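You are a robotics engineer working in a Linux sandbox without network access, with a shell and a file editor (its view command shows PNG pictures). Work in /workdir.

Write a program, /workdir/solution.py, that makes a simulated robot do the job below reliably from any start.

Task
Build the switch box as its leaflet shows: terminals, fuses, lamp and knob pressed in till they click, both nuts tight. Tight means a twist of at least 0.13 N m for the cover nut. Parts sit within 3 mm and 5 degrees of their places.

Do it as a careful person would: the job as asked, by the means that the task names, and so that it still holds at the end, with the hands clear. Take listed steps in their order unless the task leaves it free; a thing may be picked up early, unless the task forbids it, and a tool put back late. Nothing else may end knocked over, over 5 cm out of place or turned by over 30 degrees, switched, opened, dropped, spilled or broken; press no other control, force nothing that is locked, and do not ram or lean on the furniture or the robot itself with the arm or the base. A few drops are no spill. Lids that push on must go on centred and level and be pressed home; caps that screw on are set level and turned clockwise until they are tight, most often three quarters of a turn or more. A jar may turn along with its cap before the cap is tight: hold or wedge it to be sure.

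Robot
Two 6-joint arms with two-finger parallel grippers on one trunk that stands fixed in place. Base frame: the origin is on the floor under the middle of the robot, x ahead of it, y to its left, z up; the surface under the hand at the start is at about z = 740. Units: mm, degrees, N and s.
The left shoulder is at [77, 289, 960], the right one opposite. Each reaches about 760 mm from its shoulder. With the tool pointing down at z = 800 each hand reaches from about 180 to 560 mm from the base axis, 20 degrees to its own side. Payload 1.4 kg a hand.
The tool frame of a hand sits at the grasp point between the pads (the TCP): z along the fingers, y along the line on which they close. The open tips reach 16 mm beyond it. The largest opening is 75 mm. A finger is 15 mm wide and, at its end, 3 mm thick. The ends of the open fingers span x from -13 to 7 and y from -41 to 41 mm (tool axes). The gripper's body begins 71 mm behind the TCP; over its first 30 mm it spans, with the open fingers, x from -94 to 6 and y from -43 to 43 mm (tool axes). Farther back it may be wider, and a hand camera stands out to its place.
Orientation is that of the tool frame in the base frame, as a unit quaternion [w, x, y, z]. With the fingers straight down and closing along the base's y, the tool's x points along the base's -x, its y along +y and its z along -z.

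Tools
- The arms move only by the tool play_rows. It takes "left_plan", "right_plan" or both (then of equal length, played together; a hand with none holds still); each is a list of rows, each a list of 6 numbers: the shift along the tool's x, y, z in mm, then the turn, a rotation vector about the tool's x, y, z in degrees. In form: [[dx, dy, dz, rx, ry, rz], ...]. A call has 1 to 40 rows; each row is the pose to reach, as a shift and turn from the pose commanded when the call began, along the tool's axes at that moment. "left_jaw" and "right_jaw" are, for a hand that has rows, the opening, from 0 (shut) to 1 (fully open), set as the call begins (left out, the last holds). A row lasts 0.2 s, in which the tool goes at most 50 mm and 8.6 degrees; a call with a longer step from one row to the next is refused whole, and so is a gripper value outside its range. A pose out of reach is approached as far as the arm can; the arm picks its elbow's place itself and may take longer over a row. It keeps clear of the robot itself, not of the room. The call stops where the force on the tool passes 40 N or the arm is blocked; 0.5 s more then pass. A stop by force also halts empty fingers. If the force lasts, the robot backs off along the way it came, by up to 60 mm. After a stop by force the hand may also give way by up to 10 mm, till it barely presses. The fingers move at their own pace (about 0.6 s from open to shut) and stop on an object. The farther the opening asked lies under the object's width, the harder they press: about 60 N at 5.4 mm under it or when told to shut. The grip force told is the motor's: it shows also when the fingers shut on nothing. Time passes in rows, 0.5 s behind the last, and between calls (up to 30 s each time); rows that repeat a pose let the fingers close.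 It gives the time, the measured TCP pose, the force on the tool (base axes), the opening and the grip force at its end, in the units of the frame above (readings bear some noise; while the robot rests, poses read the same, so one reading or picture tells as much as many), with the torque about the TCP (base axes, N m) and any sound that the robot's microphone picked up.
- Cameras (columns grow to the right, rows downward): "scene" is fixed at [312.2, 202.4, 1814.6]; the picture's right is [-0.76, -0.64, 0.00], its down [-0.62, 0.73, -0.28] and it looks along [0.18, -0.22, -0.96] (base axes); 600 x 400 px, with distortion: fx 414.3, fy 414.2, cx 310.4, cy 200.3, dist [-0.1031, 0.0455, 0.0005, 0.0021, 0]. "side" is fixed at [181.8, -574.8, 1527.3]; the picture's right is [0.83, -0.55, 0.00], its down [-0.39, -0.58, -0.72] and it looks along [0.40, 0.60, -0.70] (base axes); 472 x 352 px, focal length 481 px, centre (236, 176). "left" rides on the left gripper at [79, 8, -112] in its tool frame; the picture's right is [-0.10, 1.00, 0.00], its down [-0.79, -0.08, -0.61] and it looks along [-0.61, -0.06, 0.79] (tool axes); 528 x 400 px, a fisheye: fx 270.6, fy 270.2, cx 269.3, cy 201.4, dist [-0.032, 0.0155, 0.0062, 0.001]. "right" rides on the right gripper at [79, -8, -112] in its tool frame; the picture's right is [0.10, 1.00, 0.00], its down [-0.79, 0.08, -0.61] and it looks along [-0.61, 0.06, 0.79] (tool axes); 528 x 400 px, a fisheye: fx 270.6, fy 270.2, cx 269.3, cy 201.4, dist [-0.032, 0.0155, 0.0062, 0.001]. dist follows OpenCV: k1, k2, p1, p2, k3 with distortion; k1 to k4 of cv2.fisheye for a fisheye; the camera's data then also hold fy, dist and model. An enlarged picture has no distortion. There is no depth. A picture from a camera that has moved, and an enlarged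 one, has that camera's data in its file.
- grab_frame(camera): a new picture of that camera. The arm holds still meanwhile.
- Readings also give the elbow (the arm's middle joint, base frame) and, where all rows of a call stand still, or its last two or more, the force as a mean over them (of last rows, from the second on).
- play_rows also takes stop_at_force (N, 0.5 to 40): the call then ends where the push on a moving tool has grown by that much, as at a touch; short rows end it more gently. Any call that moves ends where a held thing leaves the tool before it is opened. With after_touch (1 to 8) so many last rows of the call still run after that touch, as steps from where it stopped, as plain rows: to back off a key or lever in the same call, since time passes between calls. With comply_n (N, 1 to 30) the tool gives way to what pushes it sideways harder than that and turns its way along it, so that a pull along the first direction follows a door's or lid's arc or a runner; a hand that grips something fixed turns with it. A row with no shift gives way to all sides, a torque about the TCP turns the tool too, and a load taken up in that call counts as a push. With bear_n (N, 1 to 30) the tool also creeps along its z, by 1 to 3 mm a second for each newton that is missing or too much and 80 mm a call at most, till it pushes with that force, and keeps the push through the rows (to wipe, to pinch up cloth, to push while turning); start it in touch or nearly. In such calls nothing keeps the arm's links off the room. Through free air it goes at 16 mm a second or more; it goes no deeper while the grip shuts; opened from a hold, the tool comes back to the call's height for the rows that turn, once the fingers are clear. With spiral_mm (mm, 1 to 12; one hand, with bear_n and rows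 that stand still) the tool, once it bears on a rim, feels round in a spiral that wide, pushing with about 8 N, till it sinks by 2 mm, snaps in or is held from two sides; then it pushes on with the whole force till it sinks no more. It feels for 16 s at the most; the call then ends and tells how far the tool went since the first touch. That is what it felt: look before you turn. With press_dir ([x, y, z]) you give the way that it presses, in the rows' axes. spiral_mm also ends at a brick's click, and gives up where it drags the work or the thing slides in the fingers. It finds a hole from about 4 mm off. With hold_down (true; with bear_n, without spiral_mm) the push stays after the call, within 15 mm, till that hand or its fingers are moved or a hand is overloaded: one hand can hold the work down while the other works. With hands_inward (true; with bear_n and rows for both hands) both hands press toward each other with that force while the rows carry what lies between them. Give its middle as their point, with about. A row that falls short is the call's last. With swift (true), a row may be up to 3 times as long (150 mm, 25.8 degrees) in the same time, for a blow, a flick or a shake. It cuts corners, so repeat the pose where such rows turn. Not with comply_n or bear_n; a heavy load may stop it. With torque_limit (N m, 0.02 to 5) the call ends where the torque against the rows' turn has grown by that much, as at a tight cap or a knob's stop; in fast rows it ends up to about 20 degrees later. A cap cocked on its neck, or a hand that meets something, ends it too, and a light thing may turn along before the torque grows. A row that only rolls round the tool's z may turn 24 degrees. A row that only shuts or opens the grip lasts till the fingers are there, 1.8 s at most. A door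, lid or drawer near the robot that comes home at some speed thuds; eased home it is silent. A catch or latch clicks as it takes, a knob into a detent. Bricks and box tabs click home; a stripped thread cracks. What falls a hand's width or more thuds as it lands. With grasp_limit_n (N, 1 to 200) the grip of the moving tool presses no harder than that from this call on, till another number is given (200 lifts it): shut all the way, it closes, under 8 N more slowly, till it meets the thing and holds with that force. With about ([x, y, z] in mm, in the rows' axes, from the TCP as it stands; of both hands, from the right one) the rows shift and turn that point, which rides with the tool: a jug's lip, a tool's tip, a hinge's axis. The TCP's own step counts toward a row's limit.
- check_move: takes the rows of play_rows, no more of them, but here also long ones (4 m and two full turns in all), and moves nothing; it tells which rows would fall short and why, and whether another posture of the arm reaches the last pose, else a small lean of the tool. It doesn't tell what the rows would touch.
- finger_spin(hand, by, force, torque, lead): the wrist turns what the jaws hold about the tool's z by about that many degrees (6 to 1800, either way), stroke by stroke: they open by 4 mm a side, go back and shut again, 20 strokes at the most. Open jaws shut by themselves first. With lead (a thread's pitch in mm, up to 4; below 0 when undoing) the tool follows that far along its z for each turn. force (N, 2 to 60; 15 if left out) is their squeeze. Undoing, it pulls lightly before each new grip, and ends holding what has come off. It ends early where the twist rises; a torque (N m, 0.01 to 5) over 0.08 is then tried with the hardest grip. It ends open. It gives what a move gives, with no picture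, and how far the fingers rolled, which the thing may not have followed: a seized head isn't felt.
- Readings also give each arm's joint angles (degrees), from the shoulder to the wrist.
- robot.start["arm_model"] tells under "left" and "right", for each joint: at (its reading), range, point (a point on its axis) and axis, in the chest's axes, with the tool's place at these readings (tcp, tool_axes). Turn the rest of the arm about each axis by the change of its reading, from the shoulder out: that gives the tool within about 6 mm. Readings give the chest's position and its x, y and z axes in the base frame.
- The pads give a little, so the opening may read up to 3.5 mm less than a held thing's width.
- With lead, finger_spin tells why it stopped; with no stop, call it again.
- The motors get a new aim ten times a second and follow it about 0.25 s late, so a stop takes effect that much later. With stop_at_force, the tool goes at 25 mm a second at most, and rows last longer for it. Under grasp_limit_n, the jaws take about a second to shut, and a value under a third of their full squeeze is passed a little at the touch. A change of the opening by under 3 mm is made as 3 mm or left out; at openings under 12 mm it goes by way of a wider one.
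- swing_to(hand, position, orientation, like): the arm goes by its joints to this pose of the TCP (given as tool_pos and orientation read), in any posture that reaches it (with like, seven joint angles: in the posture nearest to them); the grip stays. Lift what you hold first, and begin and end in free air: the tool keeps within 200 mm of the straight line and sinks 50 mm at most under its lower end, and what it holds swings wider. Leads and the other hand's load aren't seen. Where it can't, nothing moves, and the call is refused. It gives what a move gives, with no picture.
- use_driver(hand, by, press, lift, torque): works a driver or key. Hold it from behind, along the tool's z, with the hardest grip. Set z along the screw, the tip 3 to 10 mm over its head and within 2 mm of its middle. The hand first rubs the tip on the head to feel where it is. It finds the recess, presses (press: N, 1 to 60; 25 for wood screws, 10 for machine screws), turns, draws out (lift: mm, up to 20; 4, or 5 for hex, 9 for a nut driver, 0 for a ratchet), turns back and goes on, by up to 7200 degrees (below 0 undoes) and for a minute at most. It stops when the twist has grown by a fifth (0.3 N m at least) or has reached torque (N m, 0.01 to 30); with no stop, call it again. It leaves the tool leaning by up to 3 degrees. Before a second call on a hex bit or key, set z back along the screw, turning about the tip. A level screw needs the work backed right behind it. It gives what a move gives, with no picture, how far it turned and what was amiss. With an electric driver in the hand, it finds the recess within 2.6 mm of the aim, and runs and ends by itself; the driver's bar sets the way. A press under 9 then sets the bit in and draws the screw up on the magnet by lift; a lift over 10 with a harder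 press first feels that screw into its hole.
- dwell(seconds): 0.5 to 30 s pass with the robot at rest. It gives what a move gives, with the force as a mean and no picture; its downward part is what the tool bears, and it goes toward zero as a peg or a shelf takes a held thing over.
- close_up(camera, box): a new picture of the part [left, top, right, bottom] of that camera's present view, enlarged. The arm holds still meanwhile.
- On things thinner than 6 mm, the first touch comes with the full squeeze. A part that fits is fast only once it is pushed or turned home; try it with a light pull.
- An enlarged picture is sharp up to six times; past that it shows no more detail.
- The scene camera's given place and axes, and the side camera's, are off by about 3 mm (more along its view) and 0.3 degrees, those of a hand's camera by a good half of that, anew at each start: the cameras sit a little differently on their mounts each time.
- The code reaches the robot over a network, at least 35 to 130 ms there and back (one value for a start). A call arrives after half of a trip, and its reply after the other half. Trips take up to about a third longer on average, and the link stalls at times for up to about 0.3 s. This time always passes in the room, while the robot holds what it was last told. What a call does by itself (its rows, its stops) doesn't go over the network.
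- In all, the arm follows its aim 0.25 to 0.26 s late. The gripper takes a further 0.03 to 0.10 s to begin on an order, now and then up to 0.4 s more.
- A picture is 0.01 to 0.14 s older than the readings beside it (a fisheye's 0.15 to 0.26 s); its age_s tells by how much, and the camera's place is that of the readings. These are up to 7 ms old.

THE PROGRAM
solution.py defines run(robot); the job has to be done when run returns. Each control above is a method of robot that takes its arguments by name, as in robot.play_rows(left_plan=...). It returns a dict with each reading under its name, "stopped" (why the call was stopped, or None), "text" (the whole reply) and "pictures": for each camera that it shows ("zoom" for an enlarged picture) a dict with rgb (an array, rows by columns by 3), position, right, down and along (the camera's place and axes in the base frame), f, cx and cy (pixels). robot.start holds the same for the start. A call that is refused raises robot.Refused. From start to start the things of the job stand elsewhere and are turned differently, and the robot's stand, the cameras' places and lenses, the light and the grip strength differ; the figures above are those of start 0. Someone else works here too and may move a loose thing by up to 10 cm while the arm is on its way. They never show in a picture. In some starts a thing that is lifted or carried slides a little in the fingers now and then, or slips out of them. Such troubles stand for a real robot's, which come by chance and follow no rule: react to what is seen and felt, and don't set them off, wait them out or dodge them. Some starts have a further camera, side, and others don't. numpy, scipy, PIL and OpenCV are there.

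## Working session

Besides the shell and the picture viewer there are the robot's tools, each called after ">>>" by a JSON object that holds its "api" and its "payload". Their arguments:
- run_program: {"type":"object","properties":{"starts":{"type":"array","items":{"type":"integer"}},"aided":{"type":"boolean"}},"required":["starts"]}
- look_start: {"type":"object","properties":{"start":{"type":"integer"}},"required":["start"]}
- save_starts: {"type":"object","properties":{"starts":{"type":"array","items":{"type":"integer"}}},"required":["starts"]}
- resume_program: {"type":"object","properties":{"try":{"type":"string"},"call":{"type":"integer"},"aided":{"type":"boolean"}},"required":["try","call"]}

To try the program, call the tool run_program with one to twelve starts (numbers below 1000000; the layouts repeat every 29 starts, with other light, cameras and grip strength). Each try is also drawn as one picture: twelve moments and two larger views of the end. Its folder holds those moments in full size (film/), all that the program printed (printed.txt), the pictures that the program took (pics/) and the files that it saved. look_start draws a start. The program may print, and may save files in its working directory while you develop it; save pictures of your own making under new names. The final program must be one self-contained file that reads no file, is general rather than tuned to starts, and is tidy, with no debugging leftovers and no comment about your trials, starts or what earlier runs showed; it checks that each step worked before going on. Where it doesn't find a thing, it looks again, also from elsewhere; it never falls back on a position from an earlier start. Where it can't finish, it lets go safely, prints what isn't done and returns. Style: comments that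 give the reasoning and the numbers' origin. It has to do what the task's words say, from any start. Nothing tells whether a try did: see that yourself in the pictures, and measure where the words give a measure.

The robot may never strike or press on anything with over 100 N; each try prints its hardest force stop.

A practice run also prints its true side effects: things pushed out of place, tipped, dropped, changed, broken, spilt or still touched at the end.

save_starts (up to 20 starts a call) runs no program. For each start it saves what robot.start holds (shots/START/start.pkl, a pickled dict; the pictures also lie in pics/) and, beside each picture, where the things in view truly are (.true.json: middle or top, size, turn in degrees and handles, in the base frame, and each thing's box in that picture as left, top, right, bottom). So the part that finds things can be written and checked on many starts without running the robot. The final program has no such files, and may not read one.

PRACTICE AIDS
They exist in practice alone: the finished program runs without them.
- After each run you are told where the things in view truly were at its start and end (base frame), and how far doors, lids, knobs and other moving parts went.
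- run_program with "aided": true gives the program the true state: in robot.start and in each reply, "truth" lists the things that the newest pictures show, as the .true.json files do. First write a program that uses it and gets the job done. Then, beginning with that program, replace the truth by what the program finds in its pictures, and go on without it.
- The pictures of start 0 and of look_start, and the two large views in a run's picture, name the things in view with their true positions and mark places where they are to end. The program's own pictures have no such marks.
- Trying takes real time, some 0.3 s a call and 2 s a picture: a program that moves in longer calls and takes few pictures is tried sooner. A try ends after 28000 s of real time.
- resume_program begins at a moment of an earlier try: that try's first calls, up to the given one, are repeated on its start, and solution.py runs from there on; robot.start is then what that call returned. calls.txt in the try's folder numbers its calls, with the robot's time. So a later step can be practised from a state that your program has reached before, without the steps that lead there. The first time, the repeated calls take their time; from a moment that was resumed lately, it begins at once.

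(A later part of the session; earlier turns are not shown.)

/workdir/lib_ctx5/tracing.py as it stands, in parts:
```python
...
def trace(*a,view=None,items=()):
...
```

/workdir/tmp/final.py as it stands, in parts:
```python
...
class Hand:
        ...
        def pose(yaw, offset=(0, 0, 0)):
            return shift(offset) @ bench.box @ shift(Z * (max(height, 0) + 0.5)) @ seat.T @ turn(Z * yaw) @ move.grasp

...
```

```bash
cd /workdir; cat > tmp/ov.sh <<'E'
grep -e PLAN -e TROUBLE -e INSPECT -e SURVEY -e CKPT -e HAND-F -e tighten /workdir/runs/$1*/trace.txt | cut -c1-${2:-230}
E
chmod +x tmp/ov.sh; tmp/ov.sh 027
```

```text
[21 32s] SURVEY missing []  #1
[46 103s] SURVEY missing ['grey terminal', 'fuse carrier', 'fuse carrier', 'cable grommet', 'cable grommet', 'cover nut', 'fluted knob', 'pilot lamp']  #14
[48 111s] SURVEY missing ['cable grommet', 'cable grommet', 'cover nut']  #15
[50 118s] SURVEY missing ['cable grommet']  #16
[52 123s] SURVEY missing ['cable grommet']  #17
[55 132s] SURVEY missing []  #18
[55 132s] HAND-FOUND green terminal [ 427.41 -244.06  759.  ] [ 434.06 -242.03  759.  ] 
[55 132s] HAND-FOUND blue terminal [ 363.76 -261.98  759.  ] [ 370.   -259.83  759.  ] 
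[55 132s] HAND-FOUND grey terminal [ 609.27 -383.42  747.  ] [ 615.27 -381.02  747.  ] 
[55 132s] HAND-FOUND fuse carrier [ 545.95 -243.16  761.  ] [ 551.03 -238.69  761.  ] 
[55 132s] HAND-FOUND fuse carrier [ 735.83 -236.08  749.  ] [ 330.42 -176.39  749.  ] 
[55 132s] HAND-FOUND cable grommet [404.99  -8.71 764.6 ] [406.88  -8.9  764.6 ] 
[55 132s] HAND-FOUND cable grommet [413.05 144.82 764.6 ] [416.35 145.38 764.6 ] 
[55 132s] HAND-FOUND cover panel [607.48 190.57 766.5 ] [607.48 190.57 766.5 ] 
[55 132s] HAND-FOUND cover nut [ 364.76 -186.81  759.3 ] [475.88 290.15 759.3 ] 
[55 132s] HAND-FOUND cover nut [ 369.73 -184.76  760.  ] [ 371.18 -184.72  759.3 ] 
[55 132s] HAND-FOUND fluted knob [ 611.97 -232.94  760.  ] [ 617.99 -228.68  760.  ] 
[55 132s] HAND-FOUND pilot lamp [ 551.37 -333.92  768.  ] [ 556.4  -330.85  768.  ] 
[55 132s] CKPT 55 green terminal t= 119.20 
[55 133s] PLAN green terminal ['r w40 d1.5 BD35>CD55 (0.7,0.7)'] 
[80 198s] INSPECT green terminal [-0.06 -0.16  0.45  0.22  0.13  0.15] 0.85 
[80 198s] CKPT 80 blue terminal t= 166.60 
[80 204s] PLAN blue terminal ['r w40 d4.0 CD0>BD0 (0.0,0.0)@-90,-231,7', 'r w40 d1.5 BD35>CD55 (0.0,0.0)@-130,269,14', 'l w40 d1.5 CD40>CD40 (0.0,0.2)'] 
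[131 341s] INSPECT blue terminal [ 0.04 -0.09  0.47  1.91 -0.21 -0.29] 0.80 
[131 341s] CKPT 131 grey terminal t= 287.10 
[131 350s] PLAN grey terminal ['SKEW[  0. -10.   0.] r w40 d1.5 CD10>BD0 (1.5,0.0)@-89,-230,7', 'r w40 d1.5 BD35>CD55 (0.0,0.0)@-130,270,14', 'l w40 d7.0 CD40>CD40 (0.0,0.9)'] 
[140 380s] TROUBLE grey terminal the fingers meet something at the grey terminal 
[158 413s] SURVEY missing []  #39
[158 422s] PLAN grey terminal ['SKEW[  0. -10.   0.] r w40 d1.5 CD10>BD0 (1.5,0.0)@-90,-231,7', 'r w40 d1.5 BD35>CD55 (0.0,0.0)@-130,269,14', 'l w40 d7.0 CD40>CD40 (0.0,0.9)'] 
[165 457s] TROUBLE grey terminal the fingers meet something at the grey terminal 
[183 491s] SURVEY missing []  #41
[183 501s] PLAN grey terminal ['SKEW[  0. -10.  -0.] r w40 d1.5 CD10>BD0 (1.5,0.0)@-90,-231,7', 'r w40 d1.5 BD35>CD55 (0.0,0.0)@-130,269,14', 'l w40 d7.0 CD40>CD40 (0.0,0.9)'] 
[191 532s] TROUBLE grey terminal the fingers meet something at the grey terminal 
[209 563s] SURVEY missing []  #43
[209 572s] PLAN grey terminal ['SKEW[  0. -10.  -0.] r w40 d1.5 CD10>BD0 (1.5,0.0)@-90,-231,7', 'r w40 d1.5 BD35>CD55 (0.0,0.0)@-130,269,14', 'l w40 d7.0 CD40>CD40 (0.0,0.9)'] 
[217 604s] TROUBLE grey terminal the fingers meet something at the grey terminal 
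[235 636s] SURVEY missing []  #45
[235 645s] PLAN grey terminal ['SKEW[  0. -10.  -0.] r w40 d1.5 CD10>BD0 (1.4,0.0)@-90,-231,7', 'r w40 d1.5 BD35>CD55 (0.0,0.0)@-130,269,14', 'l w40 d7.0 CD40>CD40 (0.0,0.9)'] 
[242 677s] TROUBLE grey terminal the fingers meet something at the grey terminal 
[260 710s] SURVEY missing []  #47
[260 719s] PLAN grey terminal ['SKEW[  0. -10.   0.] r w40 d1.5 CD10>BD0 (1.4,0.0)@-90,-231,7', 'r w40 d1.5 BD35>CD55 (0.0,0.0)@-130,269,14', 'l w40 d7.0 CD40>CD40 (0.0,0.9)'] 
[266 752s] TROUBLE grey terminal the fingers meet something at the grey terminal 
[284 784s] SURVEY missing []  #49
[284 793s] PLAN grey terminal ['SKEW[  0. -10.   0.] r w40 d1.5 CD10>BD0 (1.4,0.0)@-90,-231,7', 'r w40 d1.5 BD35>CD55 (0.0,0.0)@-130,269,14', 'l w40 d7.0 CD40>CD40 (0.0,0.9)'] 
[297 848s] TROUBLE grey terminal the grey terminal does not sit in the fingers as it should 
[298 850s] TROUBLE grey terminal stopped in row 1 (right hand): the held thing left the tool; the commanded pose is now the measured one 
[318 885s] SURVEY missing []  #52
[318 886s] PLAN grey terminal ['r w40 d1.5 BD35>CD55 (0.0,0.0)@-130,269,14', 'l w40 d7.0 CD40>CD40 (0.0,0.9)'] 
[352 993s] TROUBLE grey terminal stopped in row 4 (left hand): the arm was blocked (hand on something outside); the commanded pose is now the measured one 
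[372 1030s] SURVEY missing []  #60
[375 1046s] INSPECT grey terminal [ 0.01  0.03  1.66 -0.87  0.35  1.44] 0.64 
[386 1071s] INSPECT grey terminal [-0.06  0.04  0.41 -0.91  0.12  1.95] 0.66 
[386 1071s] CKPT 386 fuse carrier t= 819.10 
[386 1073s] PLAN fuse carrier ['r w42 d1.5 CD40>CD40 (0.2,0.0)@-128,-290,9', 'r w42 d1.5 BD35>CD55 (0.0,0.7)'] 
[431 1188s] INSPECT fuse carrier [ 0.34 -0.03  0.08 -0.22 -0.22 -0.82] 0.84 
[431 1188s] CKPT 431 fuse carrier t= 907.30 
[431 1191s] PLAN fuse carrier ['r w42 d4.0 BD0>BD0 (0.0,0.0)@-129,-71,9', 'r w42 d1.5 CD50>BD40 (0.0,0.1)@35,-236,16', 'r w42 d1.5 CD25>CD25 (0.0,0.1)'] 
[465 1276s] TROUBLE fuse carrier the fuse carrier is not where it was 
[481 1302s] SURVEY missing []  #81
[481 1303s] PLAN fuse carrier ['r w18 d1.5 CD15>CD15 (0.0,0.2)'] 
[551 1497s] INSPECT fuse carrier [-0.05 -0.   -0.21  0.38 -0.44  0.08] 0.58 
[551 1497s] CKPT 551 cable grommet t= 1093.50 
[551 1498s] PLAN cable grommet ['l w13 d10.0 CD15>CD15 (0.0,0.0)'] 
[574 1546s] INSPECT cable grommet [-0.1  -0.09 -0.76  0.07  0.03  0.09] 0.90 
[574 1546s] CKPT 574 cable grommet t= 1133.50 
[574 1546s] PLAN cable grommet ['r w13 d10.0 CD40>CD40 (0.0,0.1)'] 
[612 1623s] INSPECT cable grommet [-0.05 -0.24 -0.13  0.24  0.1   0.02] 0.84 
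[612 1623s] CKPT 612 cover panel t= 1192.70 
[612 1623s] PLAN cover panel ['l w60 d10.0 CD35>CD35 (0.0,0.1)'] 
[639 1680s] INSPECT cover panel [-0.47 -0.59 -0.98 -0.23  0.16 -0.46] 0.93 
[639 1680s] CKPT 639 cover nut t= 1237.90 
[639 1682s] PLAN cover nut ['l w21 d4.0 CD20>CD20 (0.0,0.3)'] 
[663 1740s] INSPECT cover nut [ 0.29  0.14  6.07  0.14  0.11 -0.  ] 0.50 
[715 2089s] tighten free [ 0.03 -0.08  0.1 ] [-4.5  2.9 12.6] 56.20 [  1.35  -0.86   4.47   0.38  -0.82 123.8 ] [] 
[720 2107s] tighten stop stopped in row 3 (left hand): the torque grew by the amount asked; the commanded pose is now the measured one [ 0.25  0.15 -0.27] [-3.9  2.7 -1.7] 56.50 [ 0.83  0.05  1.62 -0.18 -0.11  6.51] [] 
[727 2119s] INSPECT cover nut [0.21 0.17 0.43 0.09 0.38 0.  ] 0.53 
[727 2119s] CKPT 727 cover nut t= 1448.80 
[727 2120s] PLAN cover nut ['r w21 d4.0 CD5>CD5 (0.0,0.0)'] 
[760 2191s] INSPECT cover nut [0.36 0.09 7.61 0.24 0.21 0.01] 0.58 
[761 2194s] TROUBLE cover nut stopped in row 8 (right hand): the force on the tool passed its limit at 40 N (the readings are from after the stop); the commanded pose is now the measured one 
[763 2196s] TROUBLE cover nut stopped in row 8 (right hand): the force on the tool passed its limit at 40 N (the readings are from after the stop); the commanded pose is now the measured one 
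[780 2210s] SURVEY missing []  #148
[783 2217s] TROUBLE cover nut the right hand does not find the box 
[799 2231s] SURVEY missing []  #151
[802 2237s] TROUBLE cover nut the right hand does not find the box 
[818 2252s] SURVEY missing []  #154
[821 2259s] TROUBLE cover nut the right hand does not find the box 
[822 2260s] TROUBLE cover nut stopped in row 2 (right hand): the force on the tool passed its limit at 40 N (the readings are from after the stop); the commanded pose is now the measured one 
[841 2278s] SURVEY missing []  #157
[844 2287s] TROUBLE cover nut the right hand does not find the box 
[845 2292s] TROUBLE cover nut stopped in row 1 (right hand): the force on the tool passed its limit at 40 N (the readings are from after the stop); the commanded pose is now the measured one 
[847 2295s] TROUBLE cover nut stopped in row 9 (right hand): the force on the tool passed its limit at 40 N (the readings are from after the stop); the commanded pose is now the measured one 
[864 2310s] SURVEY missing []  #160
[867 2317s] TROUBLE cover nut the right hand does not find the box 
```

View /workdir/runs/027_start38/film.png

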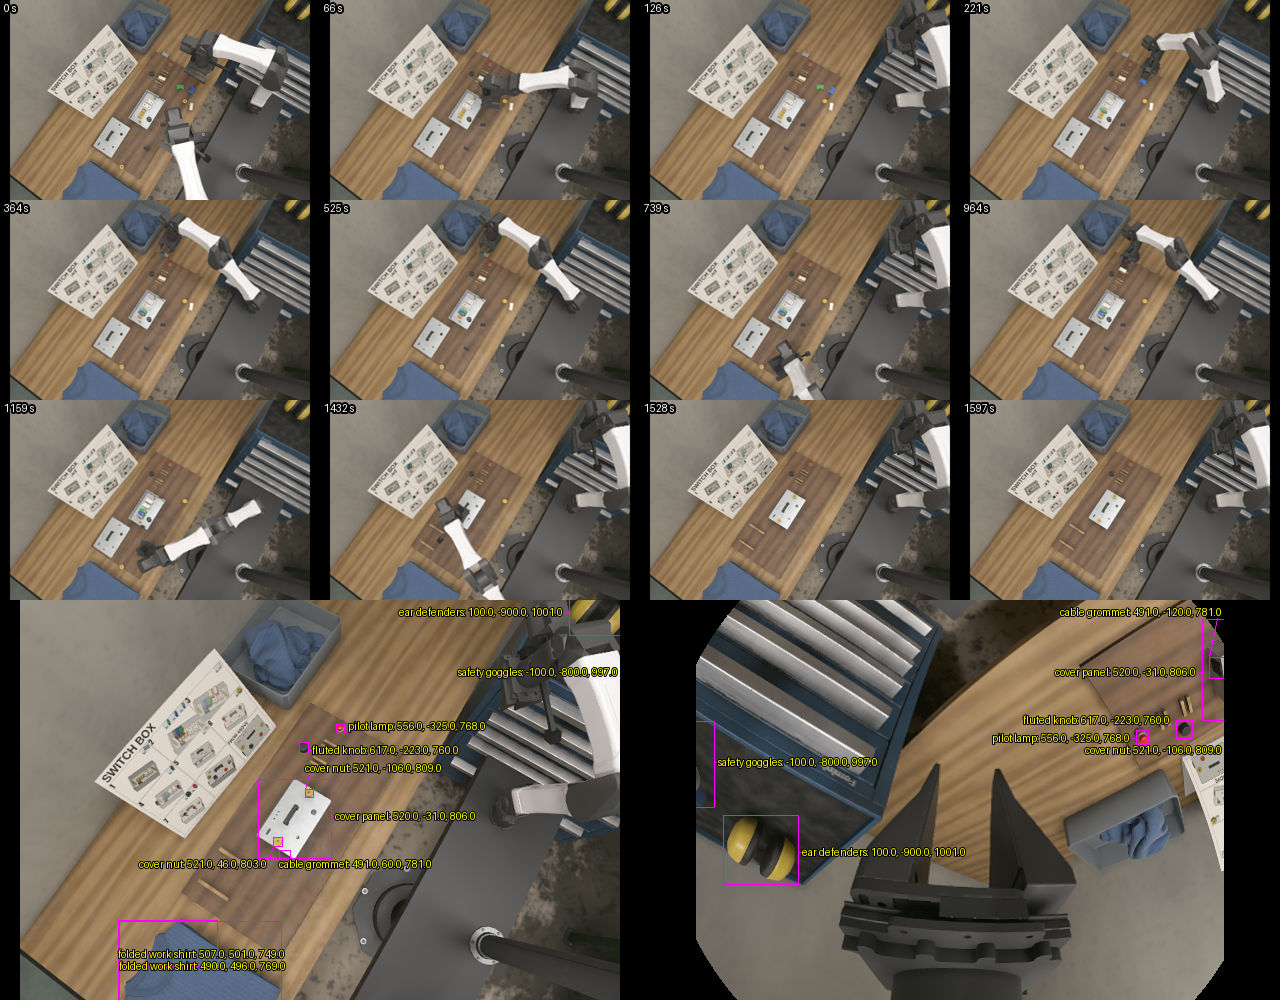

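```bash
cd /workdir; cat > tmp/tr.sh <<'E'
awk -F'[][ ]' -v a=$2 -v b=$3 '$2>=a && $2<=b' /workdir/runs/$1*/trace.txt | grep -v -e ' cand ' -e '] found ' -e '  lead' | sed 's/; the commanded pose.*//; s/  */ /g; s/\[ /[/g' | cut -c1-${4:-210}
E
chmod +x tmp/tr.sh; tmp/tr.sh 027 728 783
```

```text
[728 2125s] play l 27 [49.69 -15.89 97.61 79.7 0.09 0.3 ] [0.56 -0.67 0.78 0.68 -0.63 -0.72] [1.9 0.9 2.2] 35.20 
[729 2130s] play r 32 [25.27 21.69 113.68 37.19 4.93 51.7 ] [0.47 0.87 0.51 -0.29 0.35 -0.33] [-1. -1.5 0.5] 35.00 
[730 2131s] refit cover nut 130 0.63 1.02 [369.94 -184.66 760.64] [-1.26 0.03 1.34] [-0.22 0.08 0.01] [23.14 23.2 23.15 23.14 -15.53 -3.8 -4.09 -4.08] #137
[731 2133s] play r 9 [25.86 26.49 116.9 29.2 4.73 51.49] [0.46 0.98 0.62 -0.21 -0.77 -1.1 ] [0.8 0.3 1.9] 35.00 
[731 2133s] settle 0 [-1.28 0.87 0.54 -0.08 -0.06 -0.04] 
[732 2134s] play r 3 [25.82 26.22 116.82 29.4 4.81 51.5 ] [0.4 -1.54 0.07 0.61 -0.1 -0.93] [2.9 0.9 -1.7] 35.00 
[732 2134s] settle 1 [-1.06 0.82 0.36 -0.11 -0.06 -0.04] 
[733 2134s] play r 3 [25.81 26.13 116.82 29.41 4.5 51.5 ] [0.44 -1.57 -0.02 0.01 -0.58 -1.33] [1.3 0.2 -1.9] 35.00 
[733 2134s] settle 2 [-1.24 1.34 0.27 -0.01 0.01 -0.03] 
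[734 2135s] play r 3 [25.89 26.26 116.86 29.29 4.59 51.2 ] [0.35 -0.23 -0.05 0.13 -0.11 -1.02] [0.1 -1.2 -0.5] 35.00 
[734 2135s] settle 3 [-1.16 0.98 0.37 -0.04 -0.01 0.07] 
[735 2137s] play r 7 [25.98 28.7 117.85 26.16 4.39 51.21] [0.34 0.92 0.54 -0.39 -0.53 -0.95] [-0.4 -0.5 2. ] 35.00 
[735 2137s] settle 0 [-0.41 1.03 0.68 0.07 -0.05 0.02] 
[736 2137s] play r 3 [25.69 28.32 117.8 26.29 5.1 51.3 ] [0.12 -1.35 0.03 -0.11 0.52 -0.4 ] [3.1 0.5 -2.1] 35.00 
[736 2137s] settle 1 [0.03 0.08 0.31 -0.18 -0.11 -0.02] 
[736 2137s] at grasp [0.4 0.33 0.62 -0.45 -0.28 -0.06] 
[737 2139s] play r 1 [25.68 28.32 117.8 26.29 5.09 51.3 ] [0.13 -1.35 0.03 -0.11 0.53 -0.4 ] [2.8 1. 0.3] 20.60 
[737 2139s] shut 20.60 55.60 
[738 2144s] play r 11 [25.7 21.08 113.71 38.22 5.2 51.4 ] [0.03 -1.52 -0.84 0.17 0.42 -0.49] [0.4 -0.2 -3.3] 20.60 
[739 2153s] play r 29 [23.49 66.53 28.6 75.18 0.8 -0.2 ] [-0.35 -0.46 -2.05 3.25 -0.66 -0.9 ] [-2. -0.4 -2.7] 20.60 
[740 2154s] grip cover nut 20.60 89 0.49 0.07 [0.11 0.04 0.39 0.04 1.24 -0.01] #138
[741 2155s] learn right 1 242 0.42 12.49 [1.75 1.43 1.52 0.16 -0.07 0.07] #139
[742 2156s] learn right 3 306 0.94 12.97 [6.17 1.4 2.14 0.16 0.06 -0.02] #140
[742 2156s] box [5.65 2.16 -0. 0. -0. 0.03] 
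[743 2159s] play r 6 [23.23 62.83 40.32 65.61 0.61 -0.2 ] [-0.38 -1.8 0.7 -0.32 -0.46 -0.86] [8.4 3.9 0.2] 20.60 
[744 2160s] learn right 1 202 0.07 3.16 [0.47 0.84 0.47 0.07 -0.05 0.08] #141
[745 2161s] learn right 4 348 0.46 15.74 [-11.94 -6.04 -0.05 -0.02 0.03 0.03] #142
[745 2161s] box [-5.77 -3.57 0. 0. -0. 0.03] 
[746 2164s] play r 6 [23.16 57.13 51.32 60.4 0.89 -0.2 ] [-0.41 -1.87 0.33 -0.21 0.47 -0.71] [6.6 2.5 -0.9] 20.60 
[747 2165s] learn right 1 209 0.34 4.21 [-1.19 -0.38 0.2 0.06 -0. 0.2 ] #143
[748 2166s] learn right 4 270 0.92 16.57 [5.48 3.53 -1.34 -0.13 0.08 -0.03] #144
[748 2166s] box [-0.4 -0.06 0. 0. -0. 0.01] 
[749 2168s] play r 5 [23.39 59.65 46.03 63.18 0.7 -0.2 ] [-0.09 0.96 -0.63 0.2 -0.56 -0.86] [-2.9 -0.9 0. ] 20.60 
[750 2170s] grip cover nut 20.60 89 0.50 0.00 [-0.02 0.01 0.07 0.01 0.09 -0. ] #145
[750 2170s] settle 0 [0.28 2.72 0.05 0.14 -0.21 -0.03] 
[751 2172s] play r 3 [23.35 59.47 46.29 63.01 0.78 -1.6 ] [-0.14 -0.01 -0.3 0.17 -0.11 -0.88] [-2.8 -1.4 -0.8] 20.60 
[751 2172s] settle 1 [1.29 0.69 0.14 -0.05 -0.3 0.43] 
[752 2173s] play r 3 [23.28 59.7 45.7 62.79 0.79 -1.6 ] [-0.1 -0.41 0.56 -0.43 -0.03 -0.31] [1.5 1.6 1.2] 20.60 
[752 2173s] settle 2 [-2.86 -1.18 -0.26 -0.25 0.15 0.43] 
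[753 2175s] play r 3 [23.29 59.56 45.95 63.06 0.8 -1.6 ] [-0.18 -0.05 -0.3 0.61 -0.02 -0.31] [-3.1 0.1 -0.7] 20.60 
[753 2175s] settle 3 [-0.32 -0.11 -0.14 -0.13 -0.12 0.43] 
[754 2178s] play r 5 [23.29 60.8 45.91 62.91 0.8 -1.6 ] [-0.18 1.35 0. 0.16 -0.02 -0.31] [-4.4 -2.1 0.7] 20.60 
[754 2178s] landed [0. 0. 0.] [0.57 0.26 -8.89 0.04 -0.58 1.3 ] [-4.4 -2.1 0.7] [23.29 60.8 45.91 62.91 0.8 -1.6 ] 
[755 2183s] play r 4 [23.29 60.88 46.88 61.59 0.9 -1.3 ] [-0.04 2.39 2.87 -1.56 -0.29 0.58] [5.3 4.2 12.4] 20.60 
[755 2183s] press 5 [-0.43 -0.31 -3.95 -0.13 -0.36 1.1 ] [5.3 4.2 12.4] [] 
[756 2186s] play r 2 [23.27 60.16 47.77 61.3 0.89 -1.3 ] [-0.15 0.54 -0.93 0.3 -0.01 -0.32] [-8.4 -3.6 -3.3] 20.60 
[757 2187s] play r 1 [23.26 60.21 47.31 61.41 0.89 -1.3 ] [-0.14 0.49 -0.47 0.18 -0.01 -0.32] [-5.5 -3.1 -1.7] 35.60 
[758 2189s] play r 11 [23.27 62.88 29.52 75.55 0.89 -1.2 ] [-0.15 -0.11 1.81 0.16 -0.01 -0.42] [-6.8 -2.8 -1.9] 35.60 
[759 2190s] learn right 4 320 0.94 9.13 [5.77 2.24 0.32 0.05 0.05 -0.14] #146
[759 2190s] box [4.73 1.84 -0. -0. 0. -0.1 ] 
[760 2191s] refit cover nut 129 0.58 8.17 [525.91 -108.61 811.52] [-0.21 0.3 7.61] [-0.28 0.15 0.01] [-10.73 21.09 21.02 21.03 18.88 18.88 18.89 18.88] #147
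[760 2191s] INSPECT cover nut [0.36 0.09 7.61 0.24 0.21 0.01] 0.58 
[760 2191s] truth [([521.0, 46.0, 803.0], [796.0, 811.0], 12.0, 0), ([521.0, -106.0, 809.0], [802.0, 817.0], 44.0, 0), ([521.0, -30.0, 781.0], [752.0, 810.0], -90.0, 0)] 
[761 2194s] play r 12 [21.84 68.28 27.4 72.32 -1.39 -29.7 ] [-0.85 3.55 -13.84 15.01 -1.47 -9.24] [-3.6 0.4 -1. ] 30.50 stopped in row 8 (right hand): the force on the tool passed its limit at 40 N (the reading
[761 2194s] TROUBLE cover nut stopped in row 8 (right hand): the force on the tool passed its limit at 40 N (the readings are from after the stop)
[762 2195s] play r 2 [21.78 67.72 27.5 70.79 -1.31 -28. ] [-0.12 0.38 -0.13 1.52 -0.1 -2.01] [5.3 1.8 0.6] 30.60 
[763 2196s] play r 11 [21.79 65.87 28.4 73.22 -1.3 -27. ] [-0.13 0.97 -14.8 10.47 -0.1 -1.7 ] [3.7 1.7 1.4] 30.60 stopped in row 8 (right hand): the force on the tool passed its limit at 40 N (the readings are 
[763 2196s] TROUBLE cover nut stopped in row 8 (right hand): the force on the tool passed its limit at 40 N (the readings are from after the stop)
[765 2201s] play r 28 [-49.68 -15.44 97.58 80.13 0.01 -0.6 ] [-0.72 -1.1 1.1 0.28 0.58 0.67] [3.4 -0.3 2.7] 30.60 
[780 2209s] survey box 0.91 [-4.95 -1.6 0. -0. 0. 0.04] 
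[780 2210s] SURVEY missing [] #148
[781 2215s] play r 28 [23.13 65.09 25.41 72.82 0.81 -0.8 ] [0.26 3.45 -3.9 8.45 0.47 0.45] [-7. -3.6 -1.2] 30.60 
[782 2216s] learn right 1 356 0.13 9.13 [-2.14 -0.62 -1.12 -0.09 0.14 0.09] #149
[783 2217s] learn right 4 378 0.26 3.71 [1.04 6.34 -0.1 0.02 -0. 0.36] #150
[783 2217s] TROUBLE cover nut the right hand does not find the box 
```

```bash
cd /workdir; ls; ls lib tmp | head -100; wc -l lib/*.py
```

```text
build.py
exp
lib
lib_ctx4
lib_ctx5
pics
runs
shots
solution.py
src
start0
tmp
lib:
__pycache__
arm.py
devtools.py
finding.py
geometry.py
hands.py
head.txt
job.py
models.py
shapes.py
things.py
tracing.py
vision.py

tmp:
a.out
a1.py
a2.py
a3.py
a4.py
a5.py
a6.py
a7.py
b1.py
b2.py
b3.py
b4.py
benches.pkl
boxpar.json
bundle.py
c.png
c1.py
crop.py
dbg.py
edit1.py
f2.py
f3.out
f3.py
f4.py
fb.py
final.py
fitbox.py
fitlib.py
fitparts.py
fk.py
g1.py
g2.py
i1.py
kin.pkl
lay.py
lead.py
m.png
m0.png
m1.png
mont.py
n1.py
ov.sh
p1.py
p2.out
p2.py
p3.py
raw.py
rebuild.py
scenes
tr.sh
trace.txt
v1.py
   252 lib/arm.py
    46 lib/devtools.py
   199 lib/finding.py
   165 lib/geometry.py
   494 lib/hands.py
   198 lib/job.py
   216 lib/models.py
   135 lib/shapes.py
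   343 lib/things.py
    55 lib/tracing.py
   215 lib/vision.py
  2318 total
```

```bash
cd /workdir; cat lib/arm.py
```

```text
from vision import *

# ----------------------------------------------------------------------------------------------------
# An arm: moving its soft, sticky joints, and knowing where its tool truly is
# ----------------------------------------------------------------------------------------------------

# These were measured on the arms. A sliding joint trails its aim by LEAD (rows: going down, going up),
# and by LAG seconds of its speed; a joint at rest starts only when the aim leads by KICK more, and it
# comes to rest within about SCATTER of where it should.
LEAD = np.array([[-0.33, -1.45, -0.85, -0.75, -0.68, -0.55], [0.3, 1.15, 0.6, 0.7, 0.65, 0.55]])
KICK = np.array([0.03, 0.35, 0.25, 0.15, 0.2, 0.15])
SCATTER = np.array([0.09, 0.2, 0.25, 0.18, 0.1, 0.1])
LAG = np.array([0, 0, 0, 0.13, 0.13, 0.1])
STIFFNESS = np.array([80, 78, 76, 10, 10, 10.0])        # N m a radian
FLEX = 0.13                                             # mm that the tool seems to sink for each N it pushes
BACKLASH = 0.17                                         # play between a motor and its link, to each side
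ROW_TIME, ROW_SHIFT, ROW_TURN, MOST_ROWS = 0.2, 48.0, 8.3, 40
FULL_OPENING = 75.0

# How the true tool may differ from the readings: the deviation of each unknown.
UNKNOWNS = {'offset': [3.0] * 6,                        # of the joints' zeros
            'sag': [0.01, 0.3, 0.3, 1, 1, 0.01],        # degrees for each N m of the links' weight
            'slack': [0.15, 0.1, 0.1, 0.1, 0.15, 0.15],
            'base': [4, 4, 3, 0.35, 0.35, 0.3],         # the arm's stand against the box as first seen
            'local': [0.6, 0.6, 0.6, 0.12, 0.12, 0.12],     # what is left over; it fades as the arm moves
            'mount': [1.8, 1.8, 2.2, 0.2, 0.2, 0.2]}    # of the camera on the gripper
OFFSET, SAG, SLACK, STAND, LOCAL, MOUNT = (slice(6 * i, 6 * i + 6) for i in range(6))
DEVIATION = np.concatenate(list(UNKNOWNS.values()))


class Blocked(Exception):
    """The robot stopped a move by itself."""


def read_pose(reply, hand):
    w, x, y, z = reply[hand + '_orientation']
    return frame(Rotation.from_quat([x, y, z, w]).as_matrix(), reply[hand + '_tool_pos'])


class Arm:
    def __init__(self, robot, hand):
        self.robot, self.hand = robot, hand
        self.lens = robot.start['pictures'][hand]
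        self.mount = inv(read_pose(robot.start, hand)) @ camera_frame(self.lens)
        self.lead = LEAD.copy()
        self.x, self.P = np.zeros(len(DEVIATION)), np.diag(DEVIATION ** 2)
        self.x[SLACK] = -BACKLASH * np.array([1, 0.6, 0.6, 0.5, 1, 0.8])
        self.q, self.slack, self.sounds, self.load = None, np.zeros(6), [], (0, None)
        self.take(robot.start)
        self.aim, self.aim_known = self.q.copy(), False

    # Readings

    def take(self, reply):
        """Takes in a reply's readings. The joints are read to 0.1 degrees; the tool's place is finer."""
        j, m = reply[self.hand + '_joint angles'], SIDE[self.hand]
        q = np.array([-m * j[0], j[1], j[3], j[4], m * (j[5] - 90), m * j[6]])
        J = jacobian(self.hand, q)[:3]
        q = q + J.T @ np.linalg.solve(J @ J.T + 9 * np.eye(3), reply[self.hand + '_tool_pos'] - fk(self.hand, q)[:3, 3])
        if self.q is not None:
            self.slack = np.clip(self.slack + (q - self.q) / BACKLASH, -1, 1)
            kept = np.exp(-norm(jacobian(self.hand, q) @ (q - self.q) * [1, 1, 1, 4, 4, 4]) / 250)
            self.x[LOCAL] *= kept
            self.P[LOCAL] *= kept
            self.P[:, LOCAL] *= kept
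            self.P[LOCAL, LOCAL] += np.diag((1 - kept ** 2) * DEVIATION[LOCAL] ** 2)
        self.q, self.reply = q, reply
        self.opening, self.squeeze = reply[self.hand + '_gripper_width'], reply[self.hand + '_gripper_force']
        self.force, self.torque = np.array(reply[self.hand + '_force']), np.array(reply[self.hand + '_wrist_torque'])
        self.sounds += [line for line in reply['text'].splitlines() if line.startswith('heard')]

    def errors(self, q, x):
        return x[OFFSET] + x[SAG] * weight_torques(self.hand, q) + x[SLACK] * self.slack

    def tool(self, q=None, x=None):
        """The true pose of the tool at the joint readings q."""
        q, x = self.q if q is None else q, self.x if x is None else x
        return self.stand(x) @ fk(self.hand, q + self.errors(q, x)) @ twist(x[LOCAL])

    def stand(self, x):
        return shift(x[STAND][:3]) @ turn(x[STAND][3:], BASE[self.hand])

    def camera(self, q=None, x=None):
        return self.tool(q, x) @ self.mount @ twist((self.x if x is None else x)[MOUNT])

    def joints(self, T):
        """The joint readings at which the tool truly is at T. For an array of poses the sag is taken as now."""
        q = ik(self.hand, inv(self.stand(self.x)) @ T @ inv(twist(self.x[LOCAL])))
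        return q - self.errors(q - self.errors(q, self.x) if q.ndim == 1 else self.q, self.x)

    # Seeing

    def look(self, points, margin=0):
        """An enlarged picture that shows these points, and spans at least `margin` pixels to each side."""
        box = zoom_box(self.lens, apply(inv(self.camera()), points), margin)
        picture = self.robot.close_up(camera=self.hand, box=box)['pictures']['zoom']
        return View(picture, self.camera(), [(gripper_shape(round(self.opening)), self.tool(), 1.5)])

    def learn(self, view, shape, T, on_hand=False, play=0.15):
        """Corrects the arm's errors by a shape whose pose is known, in the room or on the hand (a Kalman step).

        The shape may have so many mm of `play` on the level. Returns the pose that it is seen in, if it is."""
        def seen(x):
            return inv(self.mount @ twist(x[MOUNT]) if on_hand else self.camera(x=x)) @ T
        back, before = inv(seen(self.x)), self.x.copy()
        H = np.array([untwist(back @ seen(self.x + 0.01 * e)) / 0.01 for e in np.eye(len(self.x))]).T
        spread = H @ self.P @ H.T + np.diag([play, play, 0.15, 0.06, 0.06, 0.4 * play]) ** 2
        prior = view.T @ seen(self.x)
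        doubt = 2.5 * np.sqrt(np.diag(spread))
        reach, swivel = norm(doubt[:3]) * view.f / norm(seen(self.x)[:3, 3]), int(doubt[3:].max() / 2)
        starts = search(view, shape, prior, min(reach, 130), 2 * np.arange(-swivel, swivel + 1), 4) if reach > 12 else [prior]
        fit = max((Fit([view], shape, start, spread, prior=prior) for start in starts), key=lambda f: f.found)
        trace('learn', self.hand, len(starts), fit.count, fit.found, fit.strain, fit.change, view=view, items=[(shape, fit.T)])
        if fit.found < 0.45 or fit.count < 40 or fit.strain > 60:
            return None
        gain = self.P @ H.T @ np.linalg.inv(spread)
        for _ in range(3):
            self.x = before + gain @ (fit.change - untwist(back @ seen(self.x)) + H @ (self.x - before))
        self.P -= gain @ (spread - fit.spread) @ gain.T
        return self.camera() @ inv(view.T) @ fit.T

    # Moving

    def play(self, aims, opening=None, **options):
        """Plays a list of joint aims as rows, splitting steps that are too long for a row."""
        poses = [fk(self.hand, self.aim)]
        for a, b in zip([self.aim, *aims], aims):
            step = untwist(inv(poses[-1]) @ fk(self.hand, b))
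            n = int(1.05 * max(norm(step[:3]) / ROW_SHIFT, norm(step[3:]) / ROW_TURN) / (3 if 'swift' in options else 1)) + 1
            poses += [fk(self.hand, a + (b - a) * (i + 1) / n) for i in range(n)]
        if opening is not None:
            options[self.hand + '_jaw'] = float(np.clip(opening / FULL_OPENING, 0, 1))
        self.aim = np.array(aims[-1])
        while len(poses) > 1:
            # A call's rows turn by less than half a turn, so that their rotation vectors run on smoothly.
            rows = (untwist(inv(poses[0]) @ T) for T in poses[1:1 + MOST_ROWS])
            rows = [row.tolist() for row in itertools.takewhile(lambda row: norm(row[3:]) < 155, rows)]
            poses = poses[len(rows):]
            self.take(self.robot.play_rows(**{self.hand + '_plan': rows}, **options))
            trace('    play', self.hand[0], len(rows), self.q, self.aim - self.q, self.force, self.opening, self.reply['stopped'] or '')
            if self.reply['stopped']:
                self.aim, self.aim_known = self.q.copy(), False
                raise Blocked(self.reply['stopped'])

    def swing(self, q):
        """A move by the robot's own planner, after which the aim is known exactly."""
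        T = fk(self.hand, q)
        x, y, z, w = Rotation.from_matrix(T[:3, :3]).as_quat()
        self.take(self.robot.swing_to(hand=self.hand, position=T[:3, 3].tolist(), orientation=[w, x, y, z]))
        self.aim, self.aim_known = np.array(q), not self.reply['stopped']

    def bearing(self, q):
        """How far the joints' aims have to lead to bear the load in the hand."""
        weight, middle = self.load
        return self.loading(Z * weight, middle, q=q) if weight else np.zeros(6)

    def leading(self, path):
        """The aims that take the joints along a path (a point a row), with friction, lag and load allowed for."""
        lead = np.clip(self.aim - self.q - self.bearing(self.q), *self.lead)
        aims, last, sense = [], self.q, np.zeros(6)
        for q in path:
            moves = np.abs(q - last) > 0.08
            now = np.where(moves, np.sign(q - last), sense)
            lead = np.where(moves, np.where(q > last, *self.lead[::-1]), lead)
            aims.append(np.where(moves, q, last) + lead + moves * (q - last) * LAG / ROW_TIME
                        + (now != sense) * now * KICK / 2 + self.bearing(q))
            last, sense = np.where(moves, q, last), now
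        return aims

    def follow(self, path, opening=None, rests=3, **options):
        """Goes along a path of joint readings. Three rows of rest let the arm stand still in the next picture."""
        before, path = self.q, list(path) + [path[-1]] * rests
        self.play(self.leading(path), opening, **options)
        # A joint that has slid some way shows its friction.
        lead, slid = self.aim - self.q - self.bearing(self.q), self.q - before
        for k, sense in enumerate((-1, 1)):
            shows = (sense * slid > 2) & (np.abs(lead - self.lead[k]) < 0.6) & (rests == 3)
            self.lead[k] += 0.12 * shows * (lead - self.lead[k])
        trace('  lead', np.where(np.abs(slid) > 2, lead, np.nan), self.load[0])

    def line(self, T, speed=40.0):
        """The path that takes the tool straight to T, at `speed` mm a second and slower toward its end."""
        here = self.tool()
        step = untwist(inv(here) @ T)
        n = int(max(norm(step[:3]), 5 * norm(step[3:])) / speed / ROW_TIME * 1.3) + 1
        return [self.joints(between(here, T, np.sin(np.pi / 2 * (i + 1) / n))) for i in range(n)]

    def go(self, T, speed=40.0, opening=None, rests=3):
        self.follow(self.line(T, speed), opening, rests)

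    def miss(self, T, point=(0, 0, 0)):
        """What is missing till the tool is at T: the shift of a point of it and the turn, in the base's axes."""
        here = self.tool()
        return np.r_[apply(T, point) - apply(here, point), rvec(T @ inv(here))]

    def settle(self, T, point=(0, 0, 0), within=(0.7, 2.0, 1.2, 1.2), tries=5):
        """Trims the tool's pose till a point of it is `within` T: sideways, in height, in lean and in turn.

        A joint lands only roughly where it is sent, so each trim moves just those joints that gain by it.
        The sideways miss is taken as it will be once the shoulder has made up for the miss in height.
        Returns the miss that is left, in multiples of `within`."""
        for attempt in range(tries + 1):
            J = jacobian(self.hand, self.q, point)
            measure = np.eye(6)
            measure[:2, 2] = -J[:2, 1] / J[2, 1]
            measure /= np.array(within)[[0, 0, 1, 2, 2, 3], None]
            miss = measure @ self.miss(T, point)
            trace('  settle', attempt, miss)
            worst = max(norm(miss[:2]), abs(miss[2]), norm(miss[3:5]), abs(miss[5]))
            if worst < 1 + 0.08 * attempt or attempt == tries:
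                return worst
            best = (np.inf, None)
            for used in np.array(list(itertools.product((0, 1), repeat=6))[1:]):
                A = measure @ J * used
                step = np.linalg.solve(A.T @ A + 0.15 * np.eye(6), A.T @ miss)
                left = norm(miss - A @ step) ** 2 + ((A * SCATTER) ** 2).sum()
                best = min(best, (left, step), key=lambda option: option[0])
            step = best[1]
            aim = self.slack_aim() + step + np.sign(step) * self.friction()
            self.play([aim + np.sign(step) * KICK, aim, aim])

    def slack_aim(self):
        """The aim at which no joint strains against its friction, so that none creeps."""
        return self.q + self.lead.mean(axis=0) + self.bearing(self.q)

    def friction(self):
        return np.ptp(self.lead, axis=0) / 2

    def raised(self, T, point, height):
        """The pose from which the shoulder alone lowers a point of the tool by `height` to where it is at T."""
        q = self.joints(T)
        return self.tool(q + np.eye(6)[1] * height / jacobian(self.hand, q, point)[2, 1])

    def lowering(self, height, point):
        """Aims that lower a point of the tool by the shoulder alone: the other joints stick, and add no error."""
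        step = -height / jacobian(self.hand, self.q, point)[2, 1]
        return [self.slack_aim() + np.eye(6)[1] * (self.friction() + share * step) for share in (0.5, 0.8, 1, 1, 1)]

    def loading(self, force, point=(0, 0, 0), torque=(0, 0, 0), q=None):
        """How far the joints' aims have to lead for the tool to push with `force` at a point and to twist."""
        J = jacobian(self.hand, self.q if q is None else q, point)
        return np.degrees((np.degrees(J[:3]).T @ force / 1000 + J[3:].T @ torque) / STIFFNESS)

    def pressing(self, T, point, force):
        """The aim at which the tool, being at T, pushes down through one of its points with `force`."""
        return self.slack_aim() + self.joints(T) - self.q + self.loading(-Z * force, point) + np.eye(6)[1] * self.friction()

    def ramp(self, aim, rows):
        self.play([*np.linspace(self.aim, aim, rows + 1)[1:], aim])

    def jaws(self, opening, **options):
        self.play([self.aim], opening, **options)
```

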